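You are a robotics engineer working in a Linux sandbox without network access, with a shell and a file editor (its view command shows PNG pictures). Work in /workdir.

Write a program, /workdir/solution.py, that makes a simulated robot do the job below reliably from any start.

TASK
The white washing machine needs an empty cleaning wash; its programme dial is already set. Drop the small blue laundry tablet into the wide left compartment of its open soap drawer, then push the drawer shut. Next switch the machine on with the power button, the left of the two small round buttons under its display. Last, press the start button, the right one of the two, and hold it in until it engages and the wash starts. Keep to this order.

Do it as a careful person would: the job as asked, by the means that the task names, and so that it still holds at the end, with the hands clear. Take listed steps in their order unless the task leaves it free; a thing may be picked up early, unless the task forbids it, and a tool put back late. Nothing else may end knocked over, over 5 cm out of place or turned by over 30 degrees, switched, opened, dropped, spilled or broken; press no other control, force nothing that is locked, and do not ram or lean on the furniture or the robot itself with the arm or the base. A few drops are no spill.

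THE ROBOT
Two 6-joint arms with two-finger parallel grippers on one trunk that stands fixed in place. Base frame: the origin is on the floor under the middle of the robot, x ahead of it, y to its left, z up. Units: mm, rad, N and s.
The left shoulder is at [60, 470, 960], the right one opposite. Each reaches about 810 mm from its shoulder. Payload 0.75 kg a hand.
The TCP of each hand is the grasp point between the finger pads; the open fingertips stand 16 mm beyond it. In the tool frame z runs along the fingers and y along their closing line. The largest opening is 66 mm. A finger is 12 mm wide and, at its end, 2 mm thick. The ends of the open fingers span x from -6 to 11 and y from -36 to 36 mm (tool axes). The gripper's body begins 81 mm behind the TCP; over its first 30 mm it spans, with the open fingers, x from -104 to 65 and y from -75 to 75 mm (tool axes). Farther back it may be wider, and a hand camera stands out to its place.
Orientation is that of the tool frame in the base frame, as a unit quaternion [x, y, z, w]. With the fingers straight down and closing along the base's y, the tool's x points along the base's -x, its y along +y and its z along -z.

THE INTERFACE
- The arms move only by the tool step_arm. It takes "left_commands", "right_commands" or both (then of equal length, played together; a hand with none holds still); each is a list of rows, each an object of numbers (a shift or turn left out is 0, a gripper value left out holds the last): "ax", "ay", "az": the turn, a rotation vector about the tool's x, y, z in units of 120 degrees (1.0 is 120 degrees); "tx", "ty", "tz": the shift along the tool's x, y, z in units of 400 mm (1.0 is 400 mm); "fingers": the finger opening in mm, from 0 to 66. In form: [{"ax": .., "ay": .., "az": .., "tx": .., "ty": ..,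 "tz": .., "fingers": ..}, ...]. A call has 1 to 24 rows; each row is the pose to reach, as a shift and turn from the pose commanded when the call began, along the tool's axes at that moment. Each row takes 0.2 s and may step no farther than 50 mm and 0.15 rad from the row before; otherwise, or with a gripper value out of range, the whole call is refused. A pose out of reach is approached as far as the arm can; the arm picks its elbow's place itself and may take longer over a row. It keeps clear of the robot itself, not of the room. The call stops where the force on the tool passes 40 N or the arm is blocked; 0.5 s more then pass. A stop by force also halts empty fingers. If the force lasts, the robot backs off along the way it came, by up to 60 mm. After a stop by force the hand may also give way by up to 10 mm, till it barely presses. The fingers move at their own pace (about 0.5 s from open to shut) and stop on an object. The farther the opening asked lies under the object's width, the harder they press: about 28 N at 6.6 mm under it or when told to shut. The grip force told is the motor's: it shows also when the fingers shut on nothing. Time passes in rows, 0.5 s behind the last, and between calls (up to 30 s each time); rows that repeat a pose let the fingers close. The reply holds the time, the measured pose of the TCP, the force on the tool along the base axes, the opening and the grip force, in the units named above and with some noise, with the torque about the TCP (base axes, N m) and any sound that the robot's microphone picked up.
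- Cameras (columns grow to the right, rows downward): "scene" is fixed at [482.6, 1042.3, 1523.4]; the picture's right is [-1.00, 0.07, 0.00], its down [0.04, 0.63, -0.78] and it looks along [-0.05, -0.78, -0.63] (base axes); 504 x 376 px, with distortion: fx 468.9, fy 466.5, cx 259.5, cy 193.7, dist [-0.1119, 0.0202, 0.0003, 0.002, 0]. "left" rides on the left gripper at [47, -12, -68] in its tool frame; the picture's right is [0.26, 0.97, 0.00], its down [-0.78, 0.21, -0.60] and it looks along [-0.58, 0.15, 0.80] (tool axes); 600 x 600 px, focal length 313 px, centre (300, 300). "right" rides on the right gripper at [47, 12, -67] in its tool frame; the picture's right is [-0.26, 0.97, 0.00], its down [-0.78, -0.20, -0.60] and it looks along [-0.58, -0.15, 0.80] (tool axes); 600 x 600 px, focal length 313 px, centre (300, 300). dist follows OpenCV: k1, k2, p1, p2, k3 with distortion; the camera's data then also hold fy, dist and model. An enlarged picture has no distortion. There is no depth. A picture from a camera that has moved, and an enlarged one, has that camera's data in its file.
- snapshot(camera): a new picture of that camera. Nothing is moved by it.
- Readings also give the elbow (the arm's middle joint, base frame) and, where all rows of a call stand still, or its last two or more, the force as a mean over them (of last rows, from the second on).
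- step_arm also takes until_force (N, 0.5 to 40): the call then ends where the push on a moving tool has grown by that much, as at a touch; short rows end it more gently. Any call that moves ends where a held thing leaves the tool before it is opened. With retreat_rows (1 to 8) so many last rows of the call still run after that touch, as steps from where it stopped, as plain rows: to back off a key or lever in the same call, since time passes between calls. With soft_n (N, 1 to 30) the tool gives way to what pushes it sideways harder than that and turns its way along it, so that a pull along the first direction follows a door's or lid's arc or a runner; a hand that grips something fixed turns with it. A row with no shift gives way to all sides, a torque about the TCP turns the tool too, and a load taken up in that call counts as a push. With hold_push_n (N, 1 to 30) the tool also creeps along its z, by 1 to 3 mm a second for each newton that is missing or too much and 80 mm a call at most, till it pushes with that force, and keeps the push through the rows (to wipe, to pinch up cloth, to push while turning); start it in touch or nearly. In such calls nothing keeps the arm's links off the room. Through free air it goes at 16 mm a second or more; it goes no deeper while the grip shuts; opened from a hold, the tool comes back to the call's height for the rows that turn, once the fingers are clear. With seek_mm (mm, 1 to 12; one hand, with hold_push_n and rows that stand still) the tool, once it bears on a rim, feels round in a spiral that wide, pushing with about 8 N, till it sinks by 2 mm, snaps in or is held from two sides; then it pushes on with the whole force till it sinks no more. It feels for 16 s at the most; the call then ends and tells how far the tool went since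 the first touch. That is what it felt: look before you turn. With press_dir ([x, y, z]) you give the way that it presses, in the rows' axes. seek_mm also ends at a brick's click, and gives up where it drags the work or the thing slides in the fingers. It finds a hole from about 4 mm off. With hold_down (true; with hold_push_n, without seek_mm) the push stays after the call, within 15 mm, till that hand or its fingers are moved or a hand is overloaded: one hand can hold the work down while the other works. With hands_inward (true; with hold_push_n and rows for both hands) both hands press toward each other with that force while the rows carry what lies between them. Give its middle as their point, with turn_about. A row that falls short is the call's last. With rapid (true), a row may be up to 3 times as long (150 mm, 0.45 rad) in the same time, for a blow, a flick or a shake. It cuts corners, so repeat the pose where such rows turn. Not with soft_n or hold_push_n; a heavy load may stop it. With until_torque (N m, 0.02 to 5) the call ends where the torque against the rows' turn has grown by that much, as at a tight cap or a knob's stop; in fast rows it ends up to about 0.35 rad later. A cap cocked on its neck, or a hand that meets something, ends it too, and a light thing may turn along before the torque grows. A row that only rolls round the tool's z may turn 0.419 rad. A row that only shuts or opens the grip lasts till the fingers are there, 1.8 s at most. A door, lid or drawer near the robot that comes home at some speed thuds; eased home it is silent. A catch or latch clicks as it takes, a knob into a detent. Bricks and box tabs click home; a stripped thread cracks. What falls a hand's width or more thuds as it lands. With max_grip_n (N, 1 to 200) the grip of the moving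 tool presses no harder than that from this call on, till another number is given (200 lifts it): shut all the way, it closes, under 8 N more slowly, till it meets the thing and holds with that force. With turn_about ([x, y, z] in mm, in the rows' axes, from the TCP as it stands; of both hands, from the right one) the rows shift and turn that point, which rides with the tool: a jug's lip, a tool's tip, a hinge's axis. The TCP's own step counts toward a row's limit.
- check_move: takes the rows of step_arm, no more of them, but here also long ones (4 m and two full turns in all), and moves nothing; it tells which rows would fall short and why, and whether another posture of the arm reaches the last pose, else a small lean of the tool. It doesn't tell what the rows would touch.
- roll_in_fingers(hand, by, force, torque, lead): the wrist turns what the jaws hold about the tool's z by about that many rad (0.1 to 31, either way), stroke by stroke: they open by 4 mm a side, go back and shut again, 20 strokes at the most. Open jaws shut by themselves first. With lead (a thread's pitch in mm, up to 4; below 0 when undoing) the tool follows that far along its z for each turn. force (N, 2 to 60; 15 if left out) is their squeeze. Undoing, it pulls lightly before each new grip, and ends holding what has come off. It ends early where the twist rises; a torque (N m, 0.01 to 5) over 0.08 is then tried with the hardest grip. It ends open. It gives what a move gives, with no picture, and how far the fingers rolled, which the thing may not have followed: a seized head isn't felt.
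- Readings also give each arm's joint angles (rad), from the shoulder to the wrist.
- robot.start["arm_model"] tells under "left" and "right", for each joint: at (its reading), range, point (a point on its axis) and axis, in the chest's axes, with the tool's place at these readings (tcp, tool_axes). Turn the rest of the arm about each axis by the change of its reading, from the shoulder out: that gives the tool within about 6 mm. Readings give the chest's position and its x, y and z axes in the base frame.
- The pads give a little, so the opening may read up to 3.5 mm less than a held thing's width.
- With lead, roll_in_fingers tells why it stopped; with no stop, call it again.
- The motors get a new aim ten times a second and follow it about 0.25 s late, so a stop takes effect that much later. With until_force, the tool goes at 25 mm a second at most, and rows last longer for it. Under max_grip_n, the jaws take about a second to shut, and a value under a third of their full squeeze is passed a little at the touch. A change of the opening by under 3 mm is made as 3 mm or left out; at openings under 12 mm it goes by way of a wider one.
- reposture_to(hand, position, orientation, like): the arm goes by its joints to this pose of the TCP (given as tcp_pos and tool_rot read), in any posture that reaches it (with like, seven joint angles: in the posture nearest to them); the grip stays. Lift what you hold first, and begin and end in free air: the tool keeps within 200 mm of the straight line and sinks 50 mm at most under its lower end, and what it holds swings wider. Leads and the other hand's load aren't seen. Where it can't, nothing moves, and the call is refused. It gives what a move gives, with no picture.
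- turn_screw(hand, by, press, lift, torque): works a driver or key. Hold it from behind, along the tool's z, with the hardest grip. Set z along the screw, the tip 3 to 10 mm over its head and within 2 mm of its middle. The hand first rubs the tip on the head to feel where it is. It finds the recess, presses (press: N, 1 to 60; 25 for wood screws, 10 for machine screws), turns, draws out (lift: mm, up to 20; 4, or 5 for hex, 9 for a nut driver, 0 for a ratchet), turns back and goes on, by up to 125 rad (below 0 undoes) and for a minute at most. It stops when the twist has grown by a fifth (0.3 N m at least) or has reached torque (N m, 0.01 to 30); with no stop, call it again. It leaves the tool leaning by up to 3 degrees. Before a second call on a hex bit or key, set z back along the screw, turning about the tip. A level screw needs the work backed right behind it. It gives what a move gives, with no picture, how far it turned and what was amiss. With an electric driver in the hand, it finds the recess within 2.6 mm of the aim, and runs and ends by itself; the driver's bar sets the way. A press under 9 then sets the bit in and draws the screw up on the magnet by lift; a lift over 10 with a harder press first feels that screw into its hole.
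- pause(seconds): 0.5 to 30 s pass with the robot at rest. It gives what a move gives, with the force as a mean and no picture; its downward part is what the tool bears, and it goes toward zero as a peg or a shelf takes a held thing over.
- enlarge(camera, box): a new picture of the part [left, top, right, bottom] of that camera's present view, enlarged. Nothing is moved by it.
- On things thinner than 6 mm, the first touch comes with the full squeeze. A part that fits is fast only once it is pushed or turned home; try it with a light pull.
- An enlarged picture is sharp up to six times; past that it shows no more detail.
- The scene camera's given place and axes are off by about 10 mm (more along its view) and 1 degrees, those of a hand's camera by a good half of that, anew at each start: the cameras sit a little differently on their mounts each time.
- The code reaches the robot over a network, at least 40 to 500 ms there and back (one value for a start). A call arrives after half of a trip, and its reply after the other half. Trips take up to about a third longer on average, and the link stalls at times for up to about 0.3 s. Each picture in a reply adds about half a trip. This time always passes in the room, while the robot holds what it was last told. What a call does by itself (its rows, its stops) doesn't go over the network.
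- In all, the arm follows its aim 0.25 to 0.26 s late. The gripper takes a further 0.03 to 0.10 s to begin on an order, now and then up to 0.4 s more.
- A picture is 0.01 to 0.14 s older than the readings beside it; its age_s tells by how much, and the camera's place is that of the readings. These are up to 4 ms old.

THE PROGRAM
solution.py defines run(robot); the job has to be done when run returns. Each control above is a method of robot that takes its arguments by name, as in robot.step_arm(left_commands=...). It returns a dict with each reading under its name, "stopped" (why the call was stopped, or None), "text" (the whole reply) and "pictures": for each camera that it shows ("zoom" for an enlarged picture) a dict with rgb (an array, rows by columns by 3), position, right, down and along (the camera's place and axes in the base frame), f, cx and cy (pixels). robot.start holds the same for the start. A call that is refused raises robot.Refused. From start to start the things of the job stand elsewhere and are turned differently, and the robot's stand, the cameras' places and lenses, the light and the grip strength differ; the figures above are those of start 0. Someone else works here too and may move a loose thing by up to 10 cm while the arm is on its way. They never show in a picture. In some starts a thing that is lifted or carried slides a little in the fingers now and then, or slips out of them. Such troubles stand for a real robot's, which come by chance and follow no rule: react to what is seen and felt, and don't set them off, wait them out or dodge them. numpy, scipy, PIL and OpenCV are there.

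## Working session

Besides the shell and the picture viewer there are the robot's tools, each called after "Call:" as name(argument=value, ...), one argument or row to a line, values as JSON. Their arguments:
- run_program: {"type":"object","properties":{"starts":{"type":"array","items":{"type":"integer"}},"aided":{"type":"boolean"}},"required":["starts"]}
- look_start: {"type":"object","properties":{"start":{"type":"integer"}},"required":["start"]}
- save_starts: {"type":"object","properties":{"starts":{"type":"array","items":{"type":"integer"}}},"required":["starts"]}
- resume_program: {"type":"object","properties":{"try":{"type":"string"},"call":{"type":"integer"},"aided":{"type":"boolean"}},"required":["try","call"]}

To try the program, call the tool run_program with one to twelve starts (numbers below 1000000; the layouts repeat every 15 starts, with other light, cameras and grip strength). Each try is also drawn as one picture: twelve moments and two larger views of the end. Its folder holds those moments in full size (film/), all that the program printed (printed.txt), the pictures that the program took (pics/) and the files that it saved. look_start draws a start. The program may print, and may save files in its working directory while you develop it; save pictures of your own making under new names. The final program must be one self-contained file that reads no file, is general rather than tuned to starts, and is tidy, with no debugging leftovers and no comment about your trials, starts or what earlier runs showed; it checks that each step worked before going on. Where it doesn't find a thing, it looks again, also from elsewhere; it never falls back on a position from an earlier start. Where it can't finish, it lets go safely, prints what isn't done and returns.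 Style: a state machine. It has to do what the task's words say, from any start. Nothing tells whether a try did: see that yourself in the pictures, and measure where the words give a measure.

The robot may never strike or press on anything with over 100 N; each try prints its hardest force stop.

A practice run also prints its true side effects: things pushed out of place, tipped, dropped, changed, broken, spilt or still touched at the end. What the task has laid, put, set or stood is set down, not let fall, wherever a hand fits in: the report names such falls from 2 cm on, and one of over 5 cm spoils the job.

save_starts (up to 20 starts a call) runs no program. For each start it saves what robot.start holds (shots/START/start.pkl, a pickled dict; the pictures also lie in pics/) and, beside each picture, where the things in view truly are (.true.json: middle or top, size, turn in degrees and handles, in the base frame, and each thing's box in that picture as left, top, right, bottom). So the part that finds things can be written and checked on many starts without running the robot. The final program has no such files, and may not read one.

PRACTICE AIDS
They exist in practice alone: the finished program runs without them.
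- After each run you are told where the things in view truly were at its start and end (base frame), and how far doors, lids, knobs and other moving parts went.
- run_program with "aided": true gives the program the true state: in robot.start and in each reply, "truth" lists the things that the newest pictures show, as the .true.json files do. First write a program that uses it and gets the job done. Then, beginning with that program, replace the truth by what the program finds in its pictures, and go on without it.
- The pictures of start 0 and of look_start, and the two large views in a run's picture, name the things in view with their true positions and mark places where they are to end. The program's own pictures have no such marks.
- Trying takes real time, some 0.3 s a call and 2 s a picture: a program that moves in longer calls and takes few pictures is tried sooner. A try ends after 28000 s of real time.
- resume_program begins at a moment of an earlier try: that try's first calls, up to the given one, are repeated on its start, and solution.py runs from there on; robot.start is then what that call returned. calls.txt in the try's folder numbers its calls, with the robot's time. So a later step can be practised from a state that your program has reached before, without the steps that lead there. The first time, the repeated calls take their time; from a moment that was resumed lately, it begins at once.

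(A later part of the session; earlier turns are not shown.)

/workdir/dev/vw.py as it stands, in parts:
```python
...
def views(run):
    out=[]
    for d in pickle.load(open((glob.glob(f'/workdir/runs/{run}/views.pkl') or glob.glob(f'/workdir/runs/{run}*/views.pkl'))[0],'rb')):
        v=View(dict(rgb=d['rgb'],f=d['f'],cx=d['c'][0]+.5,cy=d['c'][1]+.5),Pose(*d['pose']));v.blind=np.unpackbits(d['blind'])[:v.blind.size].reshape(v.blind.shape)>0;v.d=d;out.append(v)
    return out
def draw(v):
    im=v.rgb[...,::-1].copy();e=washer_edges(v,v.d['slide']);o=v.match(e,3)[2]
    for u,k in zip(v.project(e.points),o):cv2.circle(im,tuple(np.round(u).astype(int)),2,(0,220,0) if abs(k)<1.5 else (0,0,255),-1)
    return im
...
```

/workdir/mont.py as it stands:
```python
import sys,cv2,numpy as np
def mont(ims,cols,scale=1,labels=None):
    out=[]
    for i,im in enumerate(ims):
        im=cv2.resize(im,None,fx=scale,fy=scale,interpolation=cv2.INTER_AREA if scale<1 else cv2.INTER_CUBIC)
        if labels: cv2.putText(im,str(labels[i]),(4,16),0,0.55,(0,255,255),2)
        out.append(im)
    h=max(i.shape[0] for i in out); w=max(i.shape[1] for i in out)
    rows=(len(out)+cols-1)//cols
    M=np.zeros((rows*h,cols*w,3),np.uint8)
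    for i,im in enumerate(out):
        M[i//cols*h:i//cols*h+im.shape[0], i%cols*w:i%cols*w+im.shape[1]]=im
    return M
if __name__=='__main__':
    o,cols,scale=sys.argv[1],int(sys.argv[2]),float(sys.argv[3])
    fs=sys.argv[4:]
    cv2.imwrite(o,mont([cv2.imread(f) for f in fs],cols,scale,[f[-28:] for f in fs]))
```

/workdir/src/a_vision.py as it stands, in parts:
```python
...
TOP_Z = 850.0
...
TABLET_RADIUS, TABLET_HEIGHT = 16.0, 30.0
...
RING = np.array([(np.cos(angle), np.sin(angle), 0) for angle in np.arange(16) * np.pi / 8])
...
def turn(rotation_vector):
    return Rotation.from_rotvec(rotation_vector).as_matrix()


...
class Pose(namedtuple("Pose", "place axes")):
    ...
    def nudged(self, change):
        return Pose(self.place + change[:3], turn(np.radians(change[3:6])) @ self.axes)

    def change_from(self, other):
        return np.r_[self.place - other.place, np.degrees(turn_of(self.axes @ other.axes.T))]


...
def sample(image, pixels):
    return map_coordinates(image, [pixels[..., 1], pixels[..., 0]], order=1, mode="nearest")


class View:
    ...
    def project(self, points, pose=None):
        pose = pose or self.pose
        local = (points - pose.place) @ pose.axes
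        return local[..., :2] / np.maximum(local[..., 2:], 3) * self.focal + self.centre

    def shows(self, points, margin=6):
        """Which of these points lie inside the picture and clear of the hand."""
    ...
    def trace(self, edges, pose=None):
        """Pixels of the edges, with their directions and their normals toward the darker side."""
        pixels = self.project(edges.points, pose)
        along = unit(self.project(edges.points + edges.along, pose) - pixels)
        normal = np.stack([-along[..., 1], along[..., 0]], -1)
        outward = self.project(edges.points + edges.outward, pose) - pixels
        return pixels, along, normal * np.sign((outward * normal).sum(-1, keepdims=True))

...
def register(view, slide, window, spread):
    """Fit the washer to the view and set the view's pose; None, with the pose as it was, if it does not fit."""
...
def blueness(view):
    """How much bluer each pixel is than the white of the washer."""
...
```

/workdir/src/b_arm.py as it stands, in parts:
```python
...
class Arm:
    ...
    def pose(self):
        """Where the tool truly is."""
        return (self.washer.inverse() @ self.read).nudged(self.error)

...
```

```bash
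cd /workdir; ls runs | tail -15; cat dev/vw.py; grep -n "STATE\|tablet\|ranged\|fit" runs/013_start8/trace.txt | head -80
```

```text
012_start27
012_start424242
012_start50007
012_start777777
012_start90001
013_start0
013_start1
013_start10
013_start11
013_start13
013_start2
013_start5
013_start6
013_start8
013_start9
import sys,pickle,glob
sys.path.insert(0,'/workdir/src');sys.path.insert(0,'/workdir')
from a_vision import *
from mont import mont
np.set_printoptions(precision=1,suppress=True,linewidth=200)
def views(run):
    out=[]
    for d in pickle.load(open((glob.glob(f'/workdir/runs/{run}/views.pkl') or glob.glob(f'/workdir/runs/{run}*/views.pkl'))[0],'rb')):
        v=View(dict(rgb=d['rgb'],f=d['f'],cx=d['c'][0]+.5,cy=d['c'][1]+.5),Pose(*d['pose']));v.blind=np.unpackbits(d['blind'])[:v.blind.size].reshape(v.blind.shape)>0;v.d=d;out.append(v)
    return out
def draw(v):
    im=v.rgb[...,::-1].copy();e=washer_edges(v,v.d['slide']);o=v.match(e,3)[2]
    for u,k in zip(v.project(e.points),o):cv2.circle(im,tuple(np.round(u).astype(int)),2,(0,220,0) if abs(k)<1.5 else (0,0,255),-1)
    return im
def rect(v,k=3):
    g=np.array(list(product([-1.5],np.arange(-120,-290,-1/k),np.arange(815,745,-1/k)))).reshape(170*k,70*k,3).transpose(1,0,2)
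    u=v.project(g).astype(np.float32);return cv2.remap(v.rgb[...,::-1].copy(),u[...,0],u[...,1],cv2.INTER_LINEAR)
if __name__=='__main__':
    V=views(sys.argv[1]);idx=list(map(int,sys.argv[3:]))
    cv2.imwrite('/workdir/tmp/m.png',mont([draw(V[i]) for i in idx],min(4,len(idx)),float(sys.argv[2]),idx))
1:STATE find_washer
3:  fit (202, 0.93, 180.0) [ -8.8   1.5 -15.8  -0.8  -0.6  -0.2]
4:  fit (202, 0.93, 180.0) [ -8.8   1.5 -15.8  -0.8  -0.6  -0.2]
5:  fit (202, 0.93, 180.0) [-55.1  -1.  -15.7  -0.8  -0.5   3.8]
6:  fit (202, 0.93, 180.0) [-53.1  -0.5 -15.7  -0.8  -0.5   3.8]
7:  tablet [ 26.  83. 865.]
8:STATE look_over
10:  fit (398, 0.89, 181.5) [ 1.3 29.2 -1.6  2.5  1.  -1. ]
11:  tablet None
12:STATE line_up
14:  fit (417, 0.9, 180.5) [-2.2 -4.4  1.2  0.5 -0.2 -0.2]
15:STATE pick
18:  tablet [ 32.  85. 865.]
19:  ranged [ 27.2  87.6 870.1]
22:  tablet [ 27.   89.  870.1]
23:  ranged [ 28.3  88.5 869. ]
25:  tablet [ 29.  88. 869.]
26:  ranged [ 28.1  89.3 868.9]
30:STATE EMUL ['slip', 1, 1]
31:STATE carry
36:STATE SLIPPED
37:STATE lost
39:STATE search
47:  fit (97, 0.82, 180.5) [-2.7  3.5 -7.3  0.3  0.5  0.9]
48:  tablet [ 22.  93. 865.]
49:STATE pick
51:  tablet [111.  89. 865.]
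52:  ranged [139.   80.6 847.6]
56:  tablet [ 44.   83.  847.6]
57:  ranged [ 31.2  95.1 855.7]
60:STATE pick
62:  tablet [ 19.   90.  855.7]
63:  ranged [ 13.6  94.4 862.3]
66:  tablet [ 17.  101.  862.3]
67:  ranged [ 17.9 100.8 860.7]
69:  tablet [ 20.  100.  860.7]
70:  ranged [ 19.  101.3 860.5]
74:STATE carry
81:STATE drop
89:STATE check_drop
91:  fit (392, 0.85, 180.2) [ 1.   0.1 -0.5 -0.1  0.2  0. ]
92:  tablet [-86.2 245.  756. ]
93:STATE face_drawer
96:  fit (362, 0.82, 182.3) [ 8.1  1.2  2.3 -0.2 -1.9  1. ]
98:  fit (504, 0.87, 176.0) [ 6.7 -3.3  1.6 -0.1 -0.6 -0.3]
99:STATE shut_drawer
110:STATE face_buttons
113:  fit (455, 0.93, 0.1) [-12.    6.5  -0.6  -3.4  -6.4   5.7]
114:STATE switch_on
116:  fit (464, 0.92, 0.0) [ 2.6 -0.4  1.6 -1.  -0.1 -0.2]
118:STATE press [  -4. -155.  760.] 0 0
120:  fit (446, 0.95, 0.0) [ 1.  -1.9 -3.1  0.6 -1.3  0.7]
122:  fit (395, 0.94, 0.0) [ 0.5 -0.6  1.2 -0.1 -0.2  0.1]
133:STATE switch_on
135:  fit (489, 0.91, 0.0) [-0.9  1.5  3.1 -0.4  1.7 -0.5]
137:STATE start_wash
138:STATE press [  -4. -260.  760.] 4 0
141:  fit (395, 0.91, 0.0) [ 2.1  0.1 -3.6  0.1 -1.   0.3]
144:  fit (364, 0.88, 0.0) [ 1.9 -0.9  1.2 -0.2 -0.1  0.3]
157:  fit (493, 0.91, 0.0) [-4.   0.8  2.3  0.1  1.1 -0.5]
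160:STATE finish
```

```bash
cd /workdir; cat > dev/t10.py <<'E'
import sys;sys.path.insert(0,'/workdir/dev')
from vw import *
V=views(sys.argv[1])
ims=[];lab=[]
for i,v in enumerate(V):
    if 'tab' in v.d:
        im=v.rgb[...,::-1].copy()
        if v.d['tab'] is not None:
            cv2.circle(im,tuple(np.round(v.project(v.d['tab'])).astype(int)),25,(0,0,255),2)
        if im.shape[0]==600: ims.append(im);lab.append(i)
cv2.imwrite('/workdir/tmp/m.png',mont(ims,4,0.6,lab))
E
python3 dev/t10.py 013_start8; sed -n 36,62p runs/013_start8/trace.txt
```

```text
STATE SLIPPED
STATE lost
  #22 step l t=33.8 n=4 d=60.0 [ 24.8  93.3 967.3] F [-5.6  3.5 -9. ] op 65.8 0.1  
STATE search
  #23 step l t=35.1 n=5 d=157.4 [ -13.3  121.6 1097.1] F [-15.3   9.9  -6.2] op 65.8 0.0  left hand out of reach, approached as far as the arm can: row 3 (row 3: the arm is stretched; short by 10.0 mm and 0.017 rad)
  #24 step l t=35.9 n=3 d=20.2 [ -14.8  122.6 1091.8] F [-11.6   9.4  -5.6] op 65.8 0.1  left hand out of reach, approached as far as the arm can: row 1 (row 1: the arm is stretched; short by 8.0 mm and 0.052 rad)
  #25 step l t=36.9 n=2 d=23.7 [ -16.3  123.8 1087.3] F [-7.   5.2 -3.2] op 65.8 0.1  left hand out of reach, approached as far as the arm can: row 1 (row 1: the arm is stretched; short by 21.0 mm and 0.105 rad)
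  #26 step l t=37.8 n=2 d=27.0 [ -14.4  122.7 1079.6] F [ 4.7 -4.2 -0.9] op 65.8 0.1  left hand out of reach, approached as far as the arm can: row 1 (row 1: the arm is stretched; short by 26.0 mm and 0.087 rad)
  #27 step l t=38.6 n=2 d=35.0 [ -16.4  124.2 1087.4] F [-6.6  5.4 -4. ] op 65.8 0.0  left hand out of reach, approached as far as the arm can: row 1 (row 1: the arm is stretched; short by 34.0 mm and 0.07 rad)
  #28 step l t=39.5 n=2 d=26.8 [ -17.8  125.2 1091.2] F [-8.6  6.1 -5.5] op 65.8 0.0  left hand out of reach, approached as far as the arm can: row 1 (row 1: the arm is stretched; short by 26.0 mm and 0.087 rad)
  #29 step l t=40.4 n=2 d=22.6 [ -17.7  125.3 1091.3] F [-7.   5.4 -4.7] op 65.8 0.0  left hand out of reach, approached as far as the arm can: row 1 (row 1: the arm is stretched; short by 23.0 mm and 0.087 rad)
  fit (97, 0.82, 180.5) [-2.7  3.5 -7.3  0.3  0.5  0.9]
  tablet [ 22.  93. 865.]
STATE pick
  #31 step l t=43.2 n=4 d=92.0 [ -77.2  169.6 1018.5] F [ 15.4 -12.8   3.1] op 65.8 0.1  
  tablet [111.  89. 865.]
  ranged [139.   80.6 847.6]
  #33 step l t=45.9 n=7 d=178.1 [ 39.6 136.6 932.2] F [-17.7   6.2   4.4] op 65.8 0.0  left hand out of reach, approached as far as the arm can: row 6 (row 6: the arm can't take that pose from this posture; short by 17.0 mm and 0.035 rad)
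  #34 step l t=46.8 n=3 d=30.2 [ 42.9 136.4 929.7] F [-18.4   6.2   4.5] op 65.8 0.1  left hand out of reach, approached as far as the arm can: row 1 (row 1: the arm can't take that pose from this posture; short by 12.0 mm and 0.017 rad)
  #35 step l t=47.7 n=2 d=26.3 [ 44.1 135.8 927.6] F [-15.9   5.2   4.5] op 65.8 0.1  left hand out of reach, approached as far as the arm can: row 1 (row 1: the arm can't take that pose from this posture; short by 24.0 mm and 0.035 rad)
  tablet [ 44.   83.  847.6]
  ranged [ 31.2  95.1 855.7]
  #37 step l t=49.3 n=6 d=110.0 [ 42.8 136.9 923.3] F [13.3 -2.3 -2. ] op 65.8 0.0  left hand out of reach, approached as far as the arm can: row 1 (row 1: the arm can't take that pose from this posture; short by 16.0 mm and 0.0 rad)
  #38 step l t=51.5 n=6 d=111.0 [-36.2 188.3 974.6] F [ 14.3 -12.6  -1.8] op 65.8 0.0  
STATE pick
  #39 step l t=53.1 n=4 d=56.8 [ -78.3  179.7 1005.7] F [-1.3  0.8 -9.6] op 65.8 0.0  
  tablet [ 19.   90.  855.7]
```

View /workdir/tmp/m.png

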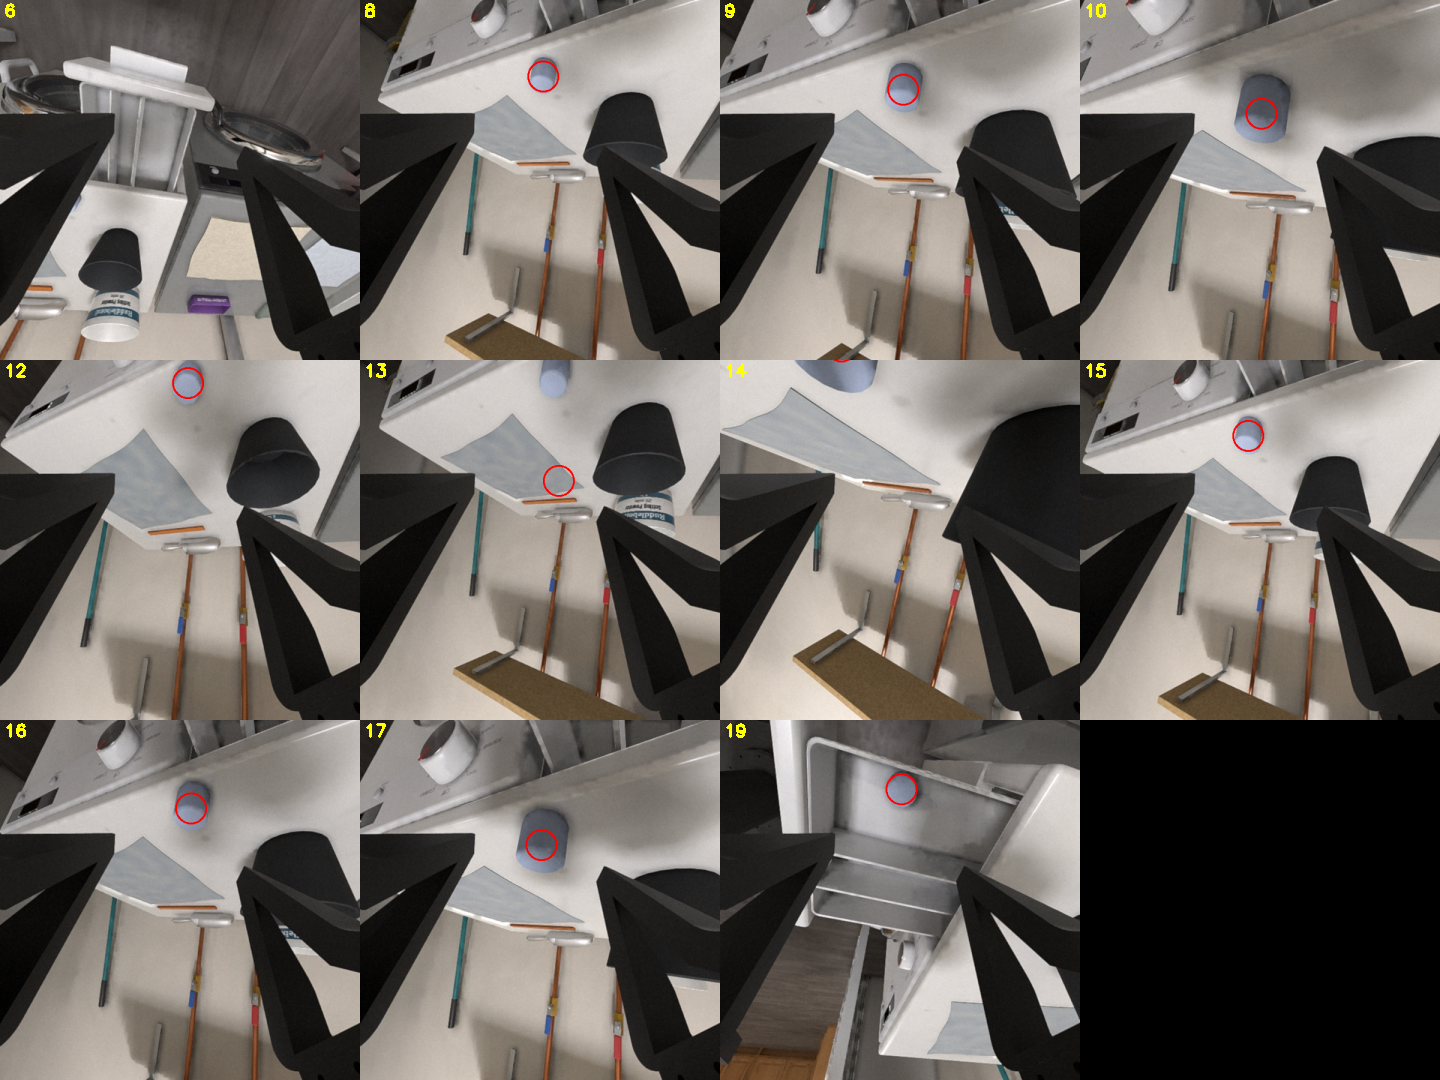

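```bash
cd /workdir; sed -n 15,30p runs/013_start8/trace.txt; cat > dev/t11.py <<'E'
import sys;sys.path.insert(0,'/workdir/dev')
from vw import *
V=views('013_start8')
for i in (8,12,13,14,15):
    v=V[i];print(i,v.pose.place,np.degrees(np.arccos(-v.pose.axes[2,2])),v.project(np.array([22,93,865.])))
    p=v.pose;f=register(v,180,40,(15,5,1));print('  ',f and (f.support,f.share),v.pose.change_from(p));v.pose=p
    blue=blueness(v)
    places = np.array(list(product(np.arange(-16,210, 4.0), np.arange(-290,285, 4.0), [865.])))
    places = places[v.shows(places)]
    pixels = v.project(places)[:, None]
    radii = v.focal * TABLET_RADIUS / ((places - v.pose.place) @ v.pose.axes[:, 2])
    circle = RING[:, :2] * radii[:, None, None]
    inside = sum(sample(blue, pixels + circle * scale).mean(1) for scale in (0.2, 0.5, 0.75)) / 3
    around = sample(blue, pixels + circle * 1.75)
    scores = inside - np.maximum((around.mean(1) + np.percentile(around, 80, axis=1)) / 2, 0)
    near=np.linalg.norm(places-(22,93,865),axis=1)<35
    for m in (near,~near):
        if m.any():
            k=np.where(m)[0][scores[m].argmax()];print('   ',places[k],round(scores[k],3),round(inside[k],3),radii[k])
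E
python3 dev/t11.py
```

```text
STATE pick
  #7 step l t=15.2 n=10 d=123.4 [ -74.8  162.1 1007.3] F [ 17.8 -10.4   2.5] op 66.0 0.1  
  #8 step l t=16.2 n=2 d=16.2 [ -79.   162.9 1025. ] F [16.  -9.8  0.5] op 66.0 0.0  
  tablet [ 32.  85. 865.]
  ranged [ 27.2  87.6 870.1]
  #10 step l t=18.5 n=4 d=86.5 [-35.6 132.7 975. ] F [-16.5  11.2  -2.6] op 66.0 0.1  
  #11 step l t=19.6 n=2 d=14.8 [-31.  130.6 961.8] F [-11.3   7.    1.2] op 66.0 0.0  
  tablet [ 27.   89.  870.1]
  ranged [ 28.3  88.5 869. ]
  #13 step l t=22.0 n=4 d=66.9 [  6.4 105.3 910.3] F [-20.3  14.9  -0.9] op 66.0 0.0  
  tablet [ 29.  88. 869.]
  ranged [ 28.1  89.3 868.9]
  #15 step l t=24.3 n=4 d=43.1 [ 29.   89.7 875. ] F [-23.3  17.1   1. ] op 66.0 0.0  
  #16 step l t=25.8 n=3 d=0.0 [ 30.4  88.7 875.6] F [ 7.8 -6.8  3.8] op 29.9 32.5  
  #17 step l t=27.3 n=4 d=41.7 [ 23.7  93.5 892.9] F [ 24.  -18.1  -3.7] op 29.9 33.0  
STATE EMUL ['slip', 1, 1]
8 [-149.6  202.1 1050.1] 78.00124482894026 [309.4 114.8]
   (np.float64(272.0), np.float64(0.8395061728395061)) [ 0.1 -3.9 -6.6  0.5 -0.  -0.2]
    [ 32.  86. 865.] 0.17 0.173 20.157441685277064
    [ 52.  74. 865.] 0.106 0.147 18.465147996283406
12 [ -85.8  163.3 1125.1] 65.99155724670048 [313.4  37.5]
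   (np.float64(98.0), np.float64(0.8305084745762712)) [ -0.3  19.2 -14.6  -2.3  -0.    0. ]
    [ 24.  94. 865.] 0.167 0.169 22.40278858149331
    [ 100. -110.  865.] 0.027 0.059 13.628870872482624
13 [-146.9  208.  1048. ] 75.19296290726547 [296.4 135.8]
   None [0. 0. 0. 0. 0. 0.]
    [ 32.  74. 865.] 0.017 0.062 19.251656677605013
    [124.  82. 865.] 0.059 0.059 14.945793591682847
14 [-32.2 171.6 926.2] 96.60521339127925 [156.1 -36.4]
   None [0. 0. 0. 0. 0. 0.]
    [ 36.  90. 865.] 0.088 0.138 57.11406152922967
    [208.  42. 865.] 0.042 0.042 19.033913230589185
15 [-149.8  217.6 1030.9] 78.17425451377001 [283.5 138.5]
   (np.float64(238.0), np.float64(0.7)) [ 3.7 -2.7  1.6  0.8 -0.7  0.1]
    [ 12.  98. 865.] 0.172 0.175 21.943434285810635
    [ -8. 114. 865.] 0.087 0.104 24.588753385894815
```

```bash
cd /workdir; ls runs/013_start8 runs/013_start8/pics | head -60; sed -n 26,36p runs/013_start8/calls.txt | cut -c1-400
```

```text
runs/013_start8:
calls.txt
film
film.png
pics
printed.txt
solution.py
trace.txt
views.pkl

runs/013_start8/pics:
000_left.json
000_left.png
000_right.json
000_right.png
000_scene.json
000_scene.png
002_scene.json
002_scene.png
004_left.json
004_left.png
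007_left.json
007_left.png
011_left.json
011_left.png
014_left.json
014_left.png
017_left.json
017_left.png
036_left.json
036_left.png
039_left.json
039_left.png
043_left.json
043_left.png
048_left.json
048_left.png
052_left.json
052_left.png
054_left.json
054_left.png
077_left.json
077_left.png
081_left.json
081_left.png
083_left.json
083_left.png
100_right.json
100_right.png
103_right.json
103_right.png
105_right.json
105_right.png
107_right.json
107_right.png
121_right.json
121_right.png
125_right.json
125_right.png
128_right.json
26 37.8 s step_arm
27 38.6 s step_arm
28 39.5 s step_arm
29 40.4 s step_arm
30 40.5 s snapshot
31 43.2 s step_arm
32 43.4 s snapshot
33 45.9 s step_arm
34 46.8 s step_arm
35 47.7 s step_arm
36 47.8 s snapshot
```

```bash
cd /workdir; cd runs/013_start8/pics; for f in 017_left 036_left 039_left 043_left; do echo $f; cat $f.json; echo; done; ls | sed -n 1,30p | tr '\n' ' '
```

```text
017_left
{"position": [518.9, 111.7, 928.5], "right": [0.4096, 0.8904, -0.1985], "down": [0.2588, 0.0952, 0.9612], "along": [0.8748, -0.4451, -0.1914], "f": 313.2, "cx": 300.0, "cy": 300.0, "age_s": 0.044}
036_left
{"position": [498.5, 129.4, 1124.7], "right": [0.3822, 0.9092, -0.165], "down": [0.4055, -0.0046, 0.9142], "along": [0.8303, -0.4163, -0.3704], "f": 313.2, "cx": 300.0, "cy": 300.0, "age_s": 0.041}
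039_left
{"position": [438.5, 172.8, 1047.0], "right": [0.4267, 0.8842, -0.1904], "down": [0.279, 0.0715, 0.9577], "along": [0.8603, -0.4617, -0.2162], "f": 313.2, "cx": 300.0, "cy": 300.0, "age_s": 0.048}
043_left
{"position": [556.5, 133.6, 925.0], "right": [0.422, 0.872, -0.2481], "down": [-0.0354, 0.2893, 0.9566], "along": [0.9059, -0.3949, 0.153], "f": 313.2, "cx": 300.0, "cy": 300.0, "age_s": 0.033}
000_left.json 000_left.png 000_right.json 000_right.png 000_scene.json 000_scene.png 002_scene.json 002_scene.png 004_left.json 004_left.png 007_left.json 007_left.png 011_left.json 011_left.png 014_left.json 014_left.png 017_left.json 017_left.png 036_left.json 036_left.png 039_left.json 039_left.png 043_left.json 043_left.png 048_left.json 048_left.png 052_left.json 052_left.png 054_left.json 054_left.png 
```

```bash
cd /workdir; cat > dev/t12.py <<'E'
import sys;sys.path.insert(0,'/workdir/dev')
from vw import *
V=views('013_start8')
a,b=V[12].pose,V[13].pose
v=V[13];out=[]
for t in (0,0.25,0.5,0.75,1):
    v.pose=a.nudged(b.change_from(a)*t);p=v.pose
    f=register(v,180,54,(30,8,1));print(t,f and (f.support,f.share),v.pose.change_from(b),v.pose.change_from(a))
    out.append(draw(v))
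for k in (-15,15):
    v.pose=b@Pose(np.zeros(3),turn(X*np.radians(k)));f=register(v,180,54,(30,8,1));print(k,f and (f.support,f.share),v.pose.change_from(b))
    out.append(draw(v))
v.pose=b;out.append(draw(v))
cv2.imwrite('/workdir/tmp/m.png',mont(out,4,0.6,list(range(len(out)))))
E
python3 dev/t12.py
```

```text
0 (np.float64(77.0), np.float64(0.6311475409836066)) [38.8  8.3 20.4 -5.4 -3.9 -2.9] [-22.3  53.1 -56.6 -10.7 -11.5  -4.2]
0.25 (np.float64(77.0), np.float64(0.6363636363636364)) [32.3  7.6 14.6 -5.8 -4.2 -2.3] [-28.9  52.3 -62.4 -11.1 -11.9  -3.6]
0.5 (np.float64(160.0), np.float64(0.6177606177606177)) [15.1 -6.5 13.8 -5.3 -4.9 -0.9] [-46.1  38.3 -63.2 -10.5 -12.6  -2.3]
0.75 (np.float64(205.0), np.float64(0.7884615384615384)) [ 16.2 -13.7  32.9  -3.2  -4.7  -1.1] [-44.9  31.  -44.1  -8.4 -12.4  -2.6]
1 None [0. 0. 0. 0. 0. 0.] [-61.2  44.7 -77.   -5.2  -7.7  -1.5]
-15 None [  0.    0.    0.   -6.4 -13.4   2.3]
15 None [ 0.   0.   0.   6.4 13.4 -2.3]
```

View /workdir/tmp/m.png

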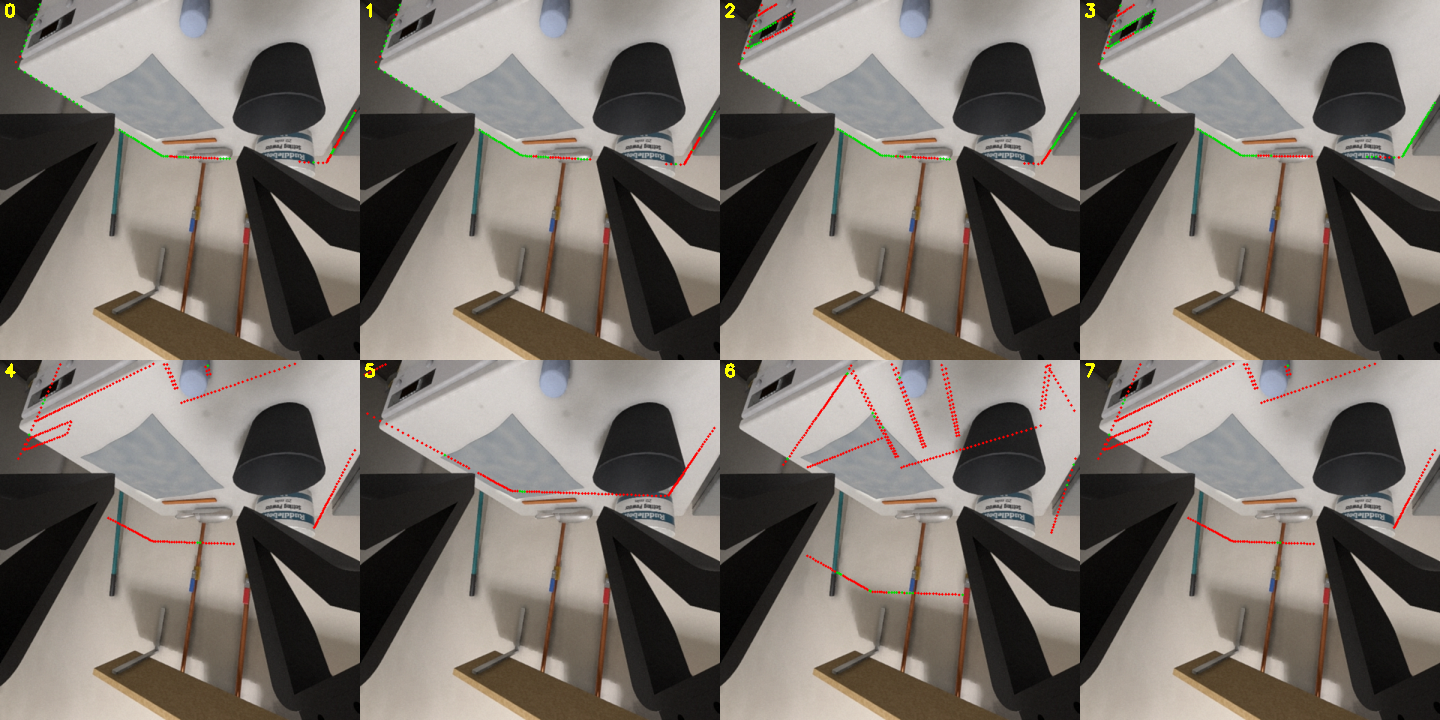

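```bash
cd /workdir; cat > dev/t13.py <<'E'
import re,glob,numpy as np
rows=[]
for f in sorted(glob.glob('/workdir/runs/01[0-9]*/trace.txt'))+sorted(glob.glob('/workdir/runs/009*/trace.txt')):
    st=None;last=None
    for l in open(f):
        if l.startswith('STATE'):st=l.split()[1]
        if l.startswith('  fit') and st not in('find_washer',):
            if 'None' in l:print(f.split('/')[-2],st,'None');continue
            v=np.array(list(map(float,re.findall(r'-?\d+\.?\d*',l[l.index('['):]))))
            rows.append((f.split('/')[-2],st,np.linalg.norm(v[:3]),np.linalg.norm(v[3:]),l.strip()))
for st in sorted({r[1] for r in rows}):
    a=np.array([r[2:4] for r in rows if r[1]==st]);print(st,len(a),np.percentile(a,[50,90,100],axis=0).round(1).T.tolist())
for r in rows:
    if r[1] not in('look_over','face_buttons') and (r[2]>13 or r[3]>3.5):print(r[0],r[1],r[4])
E
python3 dev/t13.py
```

```text
010_start11 drop None
010_start3 drop None
010_start5 pick None
011_start12 shut_drawer None
011_start19 shut_drawer None
011_start27 shut_drawer None
011_start27 shut_drawer None
011_start31 drop None
012_start90001 line_up None
012_start90001 line_up None
012_start90001 check_drop None
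013_start10 check_drop None
check_drop 44 [[2.4, 4.1, 22.0], [0.6, 0.9, 7.2]]
drop 49 [[5.6, 12.3, 16.0], [1.0, 2.4, 2.7]]
face_buttons 42 [[11.1, 22.9, 27.4], [4.7, 6.7, 9.2]]
face_drawer 36 [[5.9, 11.0, 15.0], [1.5, 3.5, 5.1]]
line_up 18 [[4.8, 8.1, 12.1], [1.0, 1.6, 2.4]]
look_over 46 [[19.0, 34.5, 62.2], [3.4, 5.7, 6.0]]
pick 22 [[3.8, 7.6, 8.4], [1.3, 3.0, 4.8]]
press 210 [[3.6, 5.2, 12.2], [1.1, 1.8, 3.5]]
search 19 [[5.0, 11.9, 26.2], [1.3, 2.1, 5.9]]
shut_drawer 108 [[3.7, 10.2, 18.1], [1.2, 2.9, 5.4]]
switch_on 84 [[3.9, 6.1, 12.9], [1.3, 1.8, 3.7]]
010_start11 pick fit (195, 0.8, 180.6) [-1.2 -1.2  1.2  3.1 -1.5  1.2]
010_start11 shut_drawer fit (368, 0.77, 181.0) [ 2.5 -0.5  1.3  3.4  2.   0.7]
010_start13 drop fit (164, 0.72, 184.3) [ -3.6  -6.7 -11.1   0.5  -0.1   0.7]
010_start14 pick fit (90, 0.75, 180.4) [ 2.4 -7.5 -1.9  3.1 -3.5 -1.1]
010_start25 shut_drawer fit (446, 0.85, 181.4) [-10.9  13.3   5.7  -2.    4.5  -2.2]
010_start6 shut_drawer fit (471, 0.88, 182.1) [-6.   1.   4.8 -2.5  1.7 -2.4]
010_start7 shut_drawer fit (331, 0.84, 181.3) [12.7 -0.4 -1.   0.8 -3.2  1.4]
011_start18 search fit (96, 0.83, 183.6) [ 2.5 16.4  1.1 -1.6 -0.6 -0.5]
011_start19 drop fit (238, 0.82, 183.9) [-15.   -4.4  -3.5   0.4  -2.5  -0.9]
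011_start22 shut_drawer fit (330, 0.83, 181.1) [13.9  7.2  1.   0.5 -3.2  1.2]
011_start30 shut_drawer fit (424, 0.83, 181.6) [10.6 10.1  0.8  1.1  2.4  1.8]
011_start37 drop fit (250, 0.83, 183.2) [-12.1  -6.8  -2.6   0.3  -1.8  -0.2]
011_start37 shut_drawer fit (320, 0.81, 181.3) [11.8  5.5 -0.5  0.6 -2.9  1.2]
011_start44 drop fit (268, 0.81, 183.0) [-13.8  -5.1  -3.3   1.1  -1.6  -0.4]
012_start1234 face_drawer fit (360, 0.79, 181.3) [14.   1.7  5.2 -0.6 -1.  -0.6]
012_start123456 face_drawer fit (448, 0.87, 181.4) [-2.7  3.8  5.2 -2.5  2.2 -2.2]
013_start10 search fit (95, 0.8, 180.2) [ 2.6 -2.6  5.3 -0.2 -5.9 -0.7]
013_start10 search fit (193, 0.84, 180.2) [-24.2   6.3  -7.7  -0.2  -1.1   0. ]
013_start10 check_drop fit (358, 0.91, 180.3) [  9.    1.6 -20.   -0.8   6.6   2.7]
013_start10 face_drawer fit (526, 0.89, 182.2) [-8.8  5.2  7.5 -1.7  4.4 -1.9]
013_start11 face_drawer fit (490, 0.85, 181.6) [ 0.4 -1.   1.6  3.2  2.1  0.9]
013_start2 switch_on fit (438, 0.88, 0.0) [-5.3  9.1 -7.5 -0.6 -2.8 -2.3]
013_start6 face_drawer fit (514, 0.87, 182.5) [-6.6  0.7  4.6 -2.4  1.9 -2.3]
013_start6 press fit (401, 0.86, 0.0) [ -5.6  -2.4 -10.6   0.1  -3.5   0.1]
009_start10 shut_drawer fit (462, 0.87, 181.4) [-8.8  5.8  6.5 -1.6  4.5 -2.1]
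```

```bash
cd /workdir; cat > dev/t14.py <<'E'
import sys;sys.path.insert(0,'/workdir/dev')
from vw import *
import os
from multiprocessing import Pool
def one(r):
    out=[]
    try:V=views(r)
    except Exception as e:return out
    for i,v in enumerate(V):
        if 'targs' not in v.d:continue
        xs,ys,h=v.d['targs'];blue=blueness(v)
        places = np.array(list(product(np.arange(*xs, 4.0), np.arange(*ys, 4.0), [h])))
        places = places[v.shows(places)]
        if not len(places):continue
        pixels = v.project(places)[:, None]
        radii = v.focal * TABLET_RADIUS / ((places - v.pose.place) @ v.pose.axes[:, 2])
        circle = RING[:, :2] * radii[:, None, None]
        inside = sum(sample(blue, pixels + circle * scale).mean(1) for scale in (0.2, 0.5, 0.75)) / 3
        around = sample(blue, pixels + circle * 1.75)
        scores = inside - np.maximum((around.mean(1) + np.percentile(around, 80, axis=1)) / 2, 0)
        k=scores.argmax();far=np.linalg.norm(pixels[:,0]-pixels[k,0],axis=1)>3*radii[k]
        kind='scene' if v.rgb.shape[0]!=600 else 'drawer' if h<800 else 'hand'
        out.append((r,i,kind,scores[k],scores[far].max() if far.any() else 0,v.d['tab'] is not None,places[k]))
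    return out
R=[os.path.basename(p) for p in sorted(glob.glob('/workdir/runs/01[0-3]_*'))]
with Pool(4) as p:A=sum(p.map(one,R),[])
for kind in('scene','hand','drawer'):
    a=sorted([x for x in A if x[2]==kind],key=lambda x:x[3])
    print(kind,len(a));
    for x in [x for x in a if x[3]>0.035][:10]:print('  ',x[0],x[1],round(x[3],3),round(x[4],3),x[5],x[6])
    print('  second max',sorted([round(x[4],3) for x in a])[-6:])
E
python3 dev/t14.py
```

```text
scene 43
   013_start10 20 0.047 0.031 False [ -8. -22. 865.]
   010_start3 4 0.104 0.011 True [ 36.  30. 865.]
   013_start10 4 0.132 0.04 True [ 20. 114. 865.]
   011_start27 4 0.135 0.027 True [ 48. 122. 865.]
   012_start27 4 0.135 0.027 True [ 48. 122. 865.]
   010_start14 4 0.136 0.025 True [ 64. 142. 865.]
   013_start11 4 0.14 0.028 True [ 20. 114. 865.]
   012_start1234 4 0.14 0.027 True [ 24.  46. 865.]
   010_start11 4 0.14 0.027 True [ 20. 114. 865.]
   011_start19 4 0.141 0.025 True [ 20.  46. 865.]
  second max [np.float32(0.031), np.float32(0.031), np.float32(0.031), np.float32(0.032), np.float32(0.032), np.float32(0.04)]
hand 205
   013_start8 6 0.035 0.006 False [ 28. 106. 865.]
   011_start18 7 0.036 0.028 False [228. -14. 865.]
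   010_start4 6 0.041 0.006 False [268.  38. 865.]
   011_start18 12 0.044 0.042 False [288.  -6. 865.]
   011_start18 9 0.049 0.037 False [ 52.  22. 865.]
   011_start18 6 0.051 0.032 True [256.  -6. 865.]
   013_start8 13 0.059 0.053 True [124.  82. 865.]
   013_start8 14 0.066 0.035 True [ 56.   78.  847.6]
   013_start11 10 0.078 0.001 True [ 40.  102.  857.5]
   010_start11 10 0.082 0.002 True [ 28. 106. 865.]
  second max [np.float32(0.05), np.float32(0.051), np.float32(0.053), np.float32(0.053), np.float32(0.059), np.float32(0.059)]
drawer 42
   013_start11 12 0.105 -0.024 True [-86.2 244.  756. ]
   010_start11 14 0.106 -0.024 True [-87.6 244.  756. ]
   013_start9 12 0.134 0.017 True [-81.9 236.  756. ]
   013_start0 15 0.135 0.016 True [-90.5 224.  756. ]
   013_start13 16 0.138 0.017 True [-86.5 224.  756. ]
   011_start27 13 0.139 0.015 True [-92. 216. 756.]
   013_start1 16 0.139 0.015 True [-86.4 244.  756. ]
   012_start27 12 0.139 0.02 True [-84. 220. 756.]
   013_start2 17 0.14 0.018 True [-82.6 248.  756. ]
   011_start42 13 0.14 0.016 True [-91.4 220.  756. ]
  second max [np.float32(0.018), np.float32(0.019), np.float32(0.02), np.float32(0.02), np.float32(0.02), np.float32(0.025)]
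```

```bash
cd /workdir; sed -i 's/\[:10\]:print/[:24]:print/; s/for kind in(.scene.,.hand.,.drawer.):/for kind in("hand",):/' dev/t14.py; python3 dev/t14.py; python3 dev/t10.py 013_start11
```

```text
hand 205
   013_start8 6 0.035 0.006 False [ 28. 106. 865.]
   011_start18 7 0.036 0.028 False [228. -14. 865.]
   010_start4 6 0.041 0.006 False [268.  38. 865.]
   011_start18 12 0.044 0.042 False [288.  -6. 865.]
   011_start18 9 0.049 0.037 False [ 52.  22. 865.]
   011_start18 6 0.051 0.032 True [256.  -6. 865.]
   013_start8 13 0.059 0.053 True [124.  82. 865.]
   013_start8 14 0.066 0.035 True [ 56.   78.  847.6]
   013_start11 10 0.078 0.001 True [ 40.  102.  857.5]
   010_start11 10 0.082 0.002 True [ 28. 106. 865.]
   013_start11 9 0.088 0.001 True [ 28.   98.  859.3]
   013_start11 8 0.092 0.0 True [  4. 106. 865.]
   013_start0 13 0.094 0.013 True [144.   38.  858.3]
   010_start11 9 0.095 0.0 True [ 28. 110. 865.]
   010_start8 6 0.097 0.039 True [ 32.  98. 865.]
   010_start6 10 0.101 0.035 True [ 56. 150. 865.]
   010_start11 6 0.101 0.001 True [ 28. 110. 865.]
   010_start14 6 0.102 0.028 True [ 56. 150. 865.]
   013_start11 6 0.103 0.001 True [ 28. 114. 865.]
   010_start25 10 0.106 0.039 True [ 36. 110. 865.]
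   010_start11 8 0.107 0.003 True [ 28. 110. 865.]
   013_start5 14 0.108 0.035 True [ 44.   34.  866.8]
   013_start5 10 0.109 0.041 True [ 88.  102.  865.4]
   010_start4 10 0.117 0.017 True [ 28.  38. 865.]
  second max [np.float32(0.05), np.float32(0.051), np.float32(0.053), np.float32(0.053), np.float32(0.059), np.float32(0.059)]
```

View /workdir/tmp/m.png

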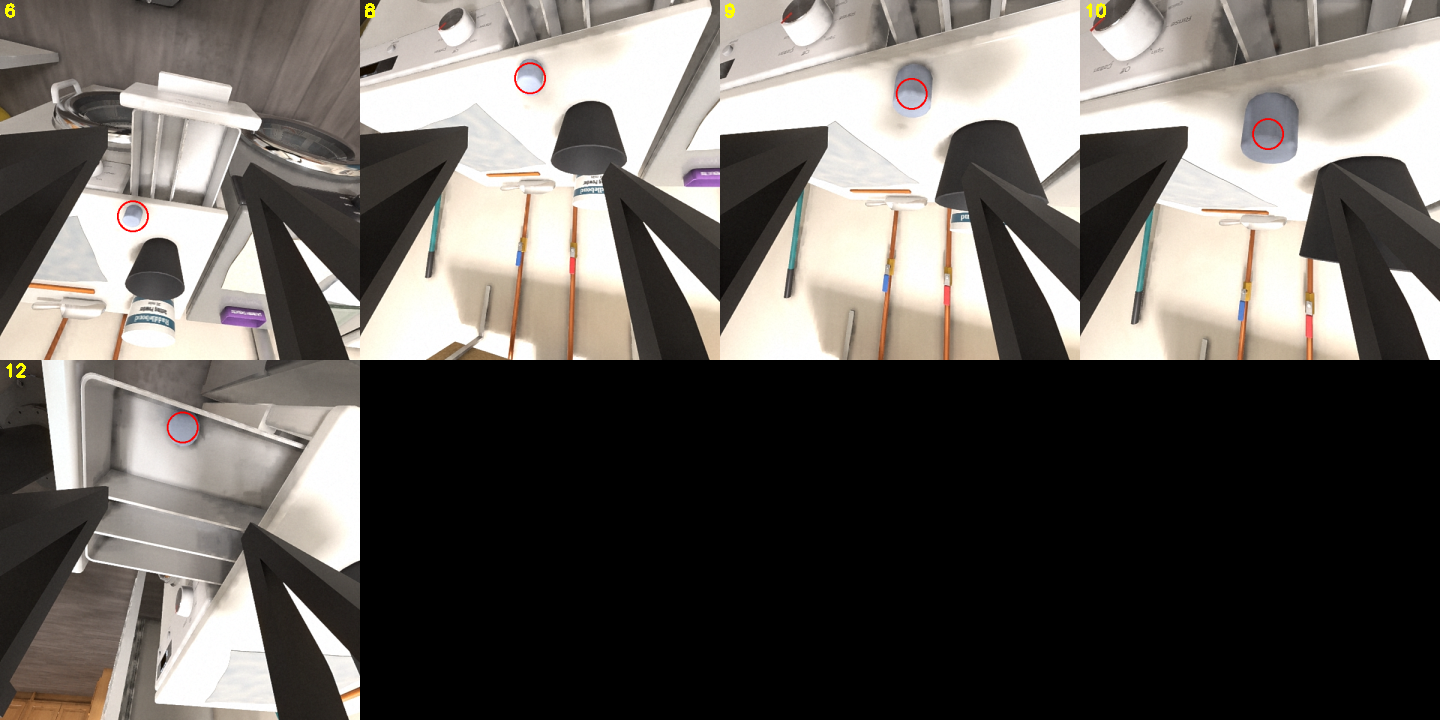

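```bash
cd /workdir; cat > dev/t15.py <<'E'
import sys;sys.path.insert(0,'/workdir/dev')
from vw import *
import os
from multiprocessing import Pool
def blue2(view):
    rgb = cv2.GaussianBlur(view.rgb.astype(np.float32), (0, 0), 1.0)
    top = product(range(-150, 300, 10), range(-280, 280, 10), [TOP_Z])
    front = product([0], range(-280, 280, 10), range(700, 850, 10))
    white = np.array([point for point in top if point[0] > 5 or point[1] > 100] + list(front))
    pixels = view.project(white[view.shows(white)]).round().astype(int)
    colours = np.vstack([rgb[pixels[:, 1], pixels[:, 0]], (200, 200, 200)])
    colours = colours[colours.max(1) < 248] + 1
    colours = colours[colours[:, 0] >= np.median(colours[:, 0])]
    red, green, blue = np.moveaxis(rgb * np.median(colours[:, 2:] / colours, axis=0), -1, 0)
    return np.minimum(blue - red, 1.7 * (blue - green)) / (np.maximum(blue, 110) + 30)
def one(r):
    out=[]
    try:V=views(r)
    except Exception as e:return out
    for i,v in enumerate(V):
        if 'targs' not in v.d:continue
        xs,ys,h=v.d['targs'];xs=(xs[0],min(xs[1],210));res=[]
        places = np.array(list(product(np.arange(*xs, 4.0), np.arange(*ys, 4.0), [h])))
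        places = places[v.shows(places)]
        if not len(places):continue
        for blue in(blueness(v),blue2(v)):
            pixels = v.project(places)[:, None]
            radii = v.focal * TABLET_RADIUS / ((places - v.pose.place) @ v.pose.axes[:, 2])
            circle = RING[:, :2] * radii[:, None, None]
            inside = sum(sample(blue, pixels + circle * scale).mean(1) for scale in (0.2, 0.5, 0.75)) / 3
            around = sample(blue, pixels + circle * 1.75)
            scores = inside - np.maximum((around.mean(1) + np.percentile(around, 80, axis=1)) / 2, 0)
            k=scores.argmax();far=np.linalg.norm(pixels[:,0]-pixels[k,0],axis=1)>3*radii[k]
            res+=[float(scores[k]),float(scores[far].max()) if far.any() else 0]
        kind='scene' if v.rgb.shape[0]!=600 else 'drawer' if h<800 else 'hand'
        out.append((r,i,kind,np.round(res,3).tolist(),v.d['tab'] is not None,places[k]))
    return out
R=[os.path.basename(p) for p in sorted(glob.glob('/workdir/runs/01[0-9]_*'))]
with Pool(4) as p:A=sum(p.map(one,R),[])
for kind in('scene','hand','drawer'):
    a=sorted([x for x in A if x[2]==kind],key=lambda x:min(x[3][0],x[3][2]))
    print(kind,len(a));
    for x in [x for x in a if max(x[3])>0.04][:18 if kind=='hand' else 4]:print('  ',*x)
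    for j in(1,3):print('  second max',sorted([x[3][j] for x in a])[-8:])
E
python3 dev/t15.py
```

```text
scene 43
   013_start10 20 scene [0.047, 0.031, 0.032, 0.032] False [ 96. -66. 865.]
   010_start3 4 scene [0.104, 0.011, 0.123, 0.02] True [ 36.  30. 865.]
   013_start10 4 scene [0.132, 0.04, 0.122, 0.032] True [ 20. 114. 865.]
   011_start27 4 scene [0.135, 0.027, 0.135, 0.027] True [ 48. 126. 865.]
  second max [0.03, 0.03, 0.031, 0.031, 0.031, 0.032, 0.032, 0.04]
  second max [0.03, 0.03, 0.031, 0.031, 0.032, 0.032, 0.032, 0.032]
hand 205
   011_start18 9 hand [0.049, 0.037, 0.049, 0.037] False [ 52.  22. 865.]
   013_start8 13 hand [0.059, 0.053, 0.054, 0.052] True [120.  86. 865.]
   013_start8 14 hand [0.066, 0.035, 0.066, 0.035] True [ 56.   78.  847.6]
   013_start11 10 hand [0.078, 0.001, 0.095, 0.027] True [ 24.  102.  857.5]
   010_start11 10 hand [0.082, 0.002, 0.099, 0.027] True [ 20. 110. 865.]
   013_start11 9 hand [0.088, 0.001, 0.107, 0.026] True [ 24.  102.  859.3]
   013_start11 8 hand [0.092, 0.0, 0.119, 0.032] True [  8. 102. 865.]
   013_start0 13 hand [0.094, 0.013, 0.094, 0.013] True [144.   38.  858.3]
   010_start11 9 hand [0.095, 0.0, 0.117, 0.027] True [ 20. 110. 865.]
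   010_start8 6 hand [0.097, 0.014, 0.096, 0.014] True [ 32.  98. 865.]
   010_start11 6 hand [0.101, 0.001, 0.132, 0.028] True [ 20. 114. 865.]
   010_start6 10 hand [0.101, 0.035, 0.124, 0.041] True [ 56. 150. 865.]
   010_start14 6 hand [0.102, 0.028, 0.148, 0.025] True [ 56. 150. 865.]
   013_start11 6 hand [0.103, 0.001, 0.139, 0.028] True [ 20. 114. 865.]
   010_start25 10 hand [0.106, 0.039, 0.107, 0.036] True [ 36. 110. 865.]
   010_start11 8 hand [0.107, 0.003, 0.14, 0.03] True [ 24. 114. 865.]
   013_start5 14 hand [0.108, 0.035, 0.109, 0.037] True [ 56.   26.  866.8]
   013_start5 10 hand [0.109, 0.041, 0.109, 0.041] True [ 88.  102.  865.4]
  second max [0.046, 0.046, 0.046, 0.047, 0.047, 0.048, 0.053, 0.053]
  second max [0.045, 0.045, 0.046, 0.046, 0.046, 0.047, 0.052, 0.052]
drawer 42
   013_start11 12 drawer [0.105, -0.024, 0.143, 0.015] True [-86.2 248.  756. ]
   010_start11 14 drawer [0.106, -0.024, 0.145, 0.017] True [-87.6 244.  756. ]
   013_start9 12 drawer [0.134, 0.017, 0.137, 0.018] True [-81.9 236.  756. ]
   013_start0 15 drawer [0.135, 0.016, 0.135, 0.016] True [-90.5 224.  756. ]
  second max [0.018, 0.018, 0.018, 0.019, 0.02, 0.02, 0.02, 0.025]
  second max [0.018, 0.018, 0.019, 0.019, 0.019, 0.02, 0.021, 0.025]
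```

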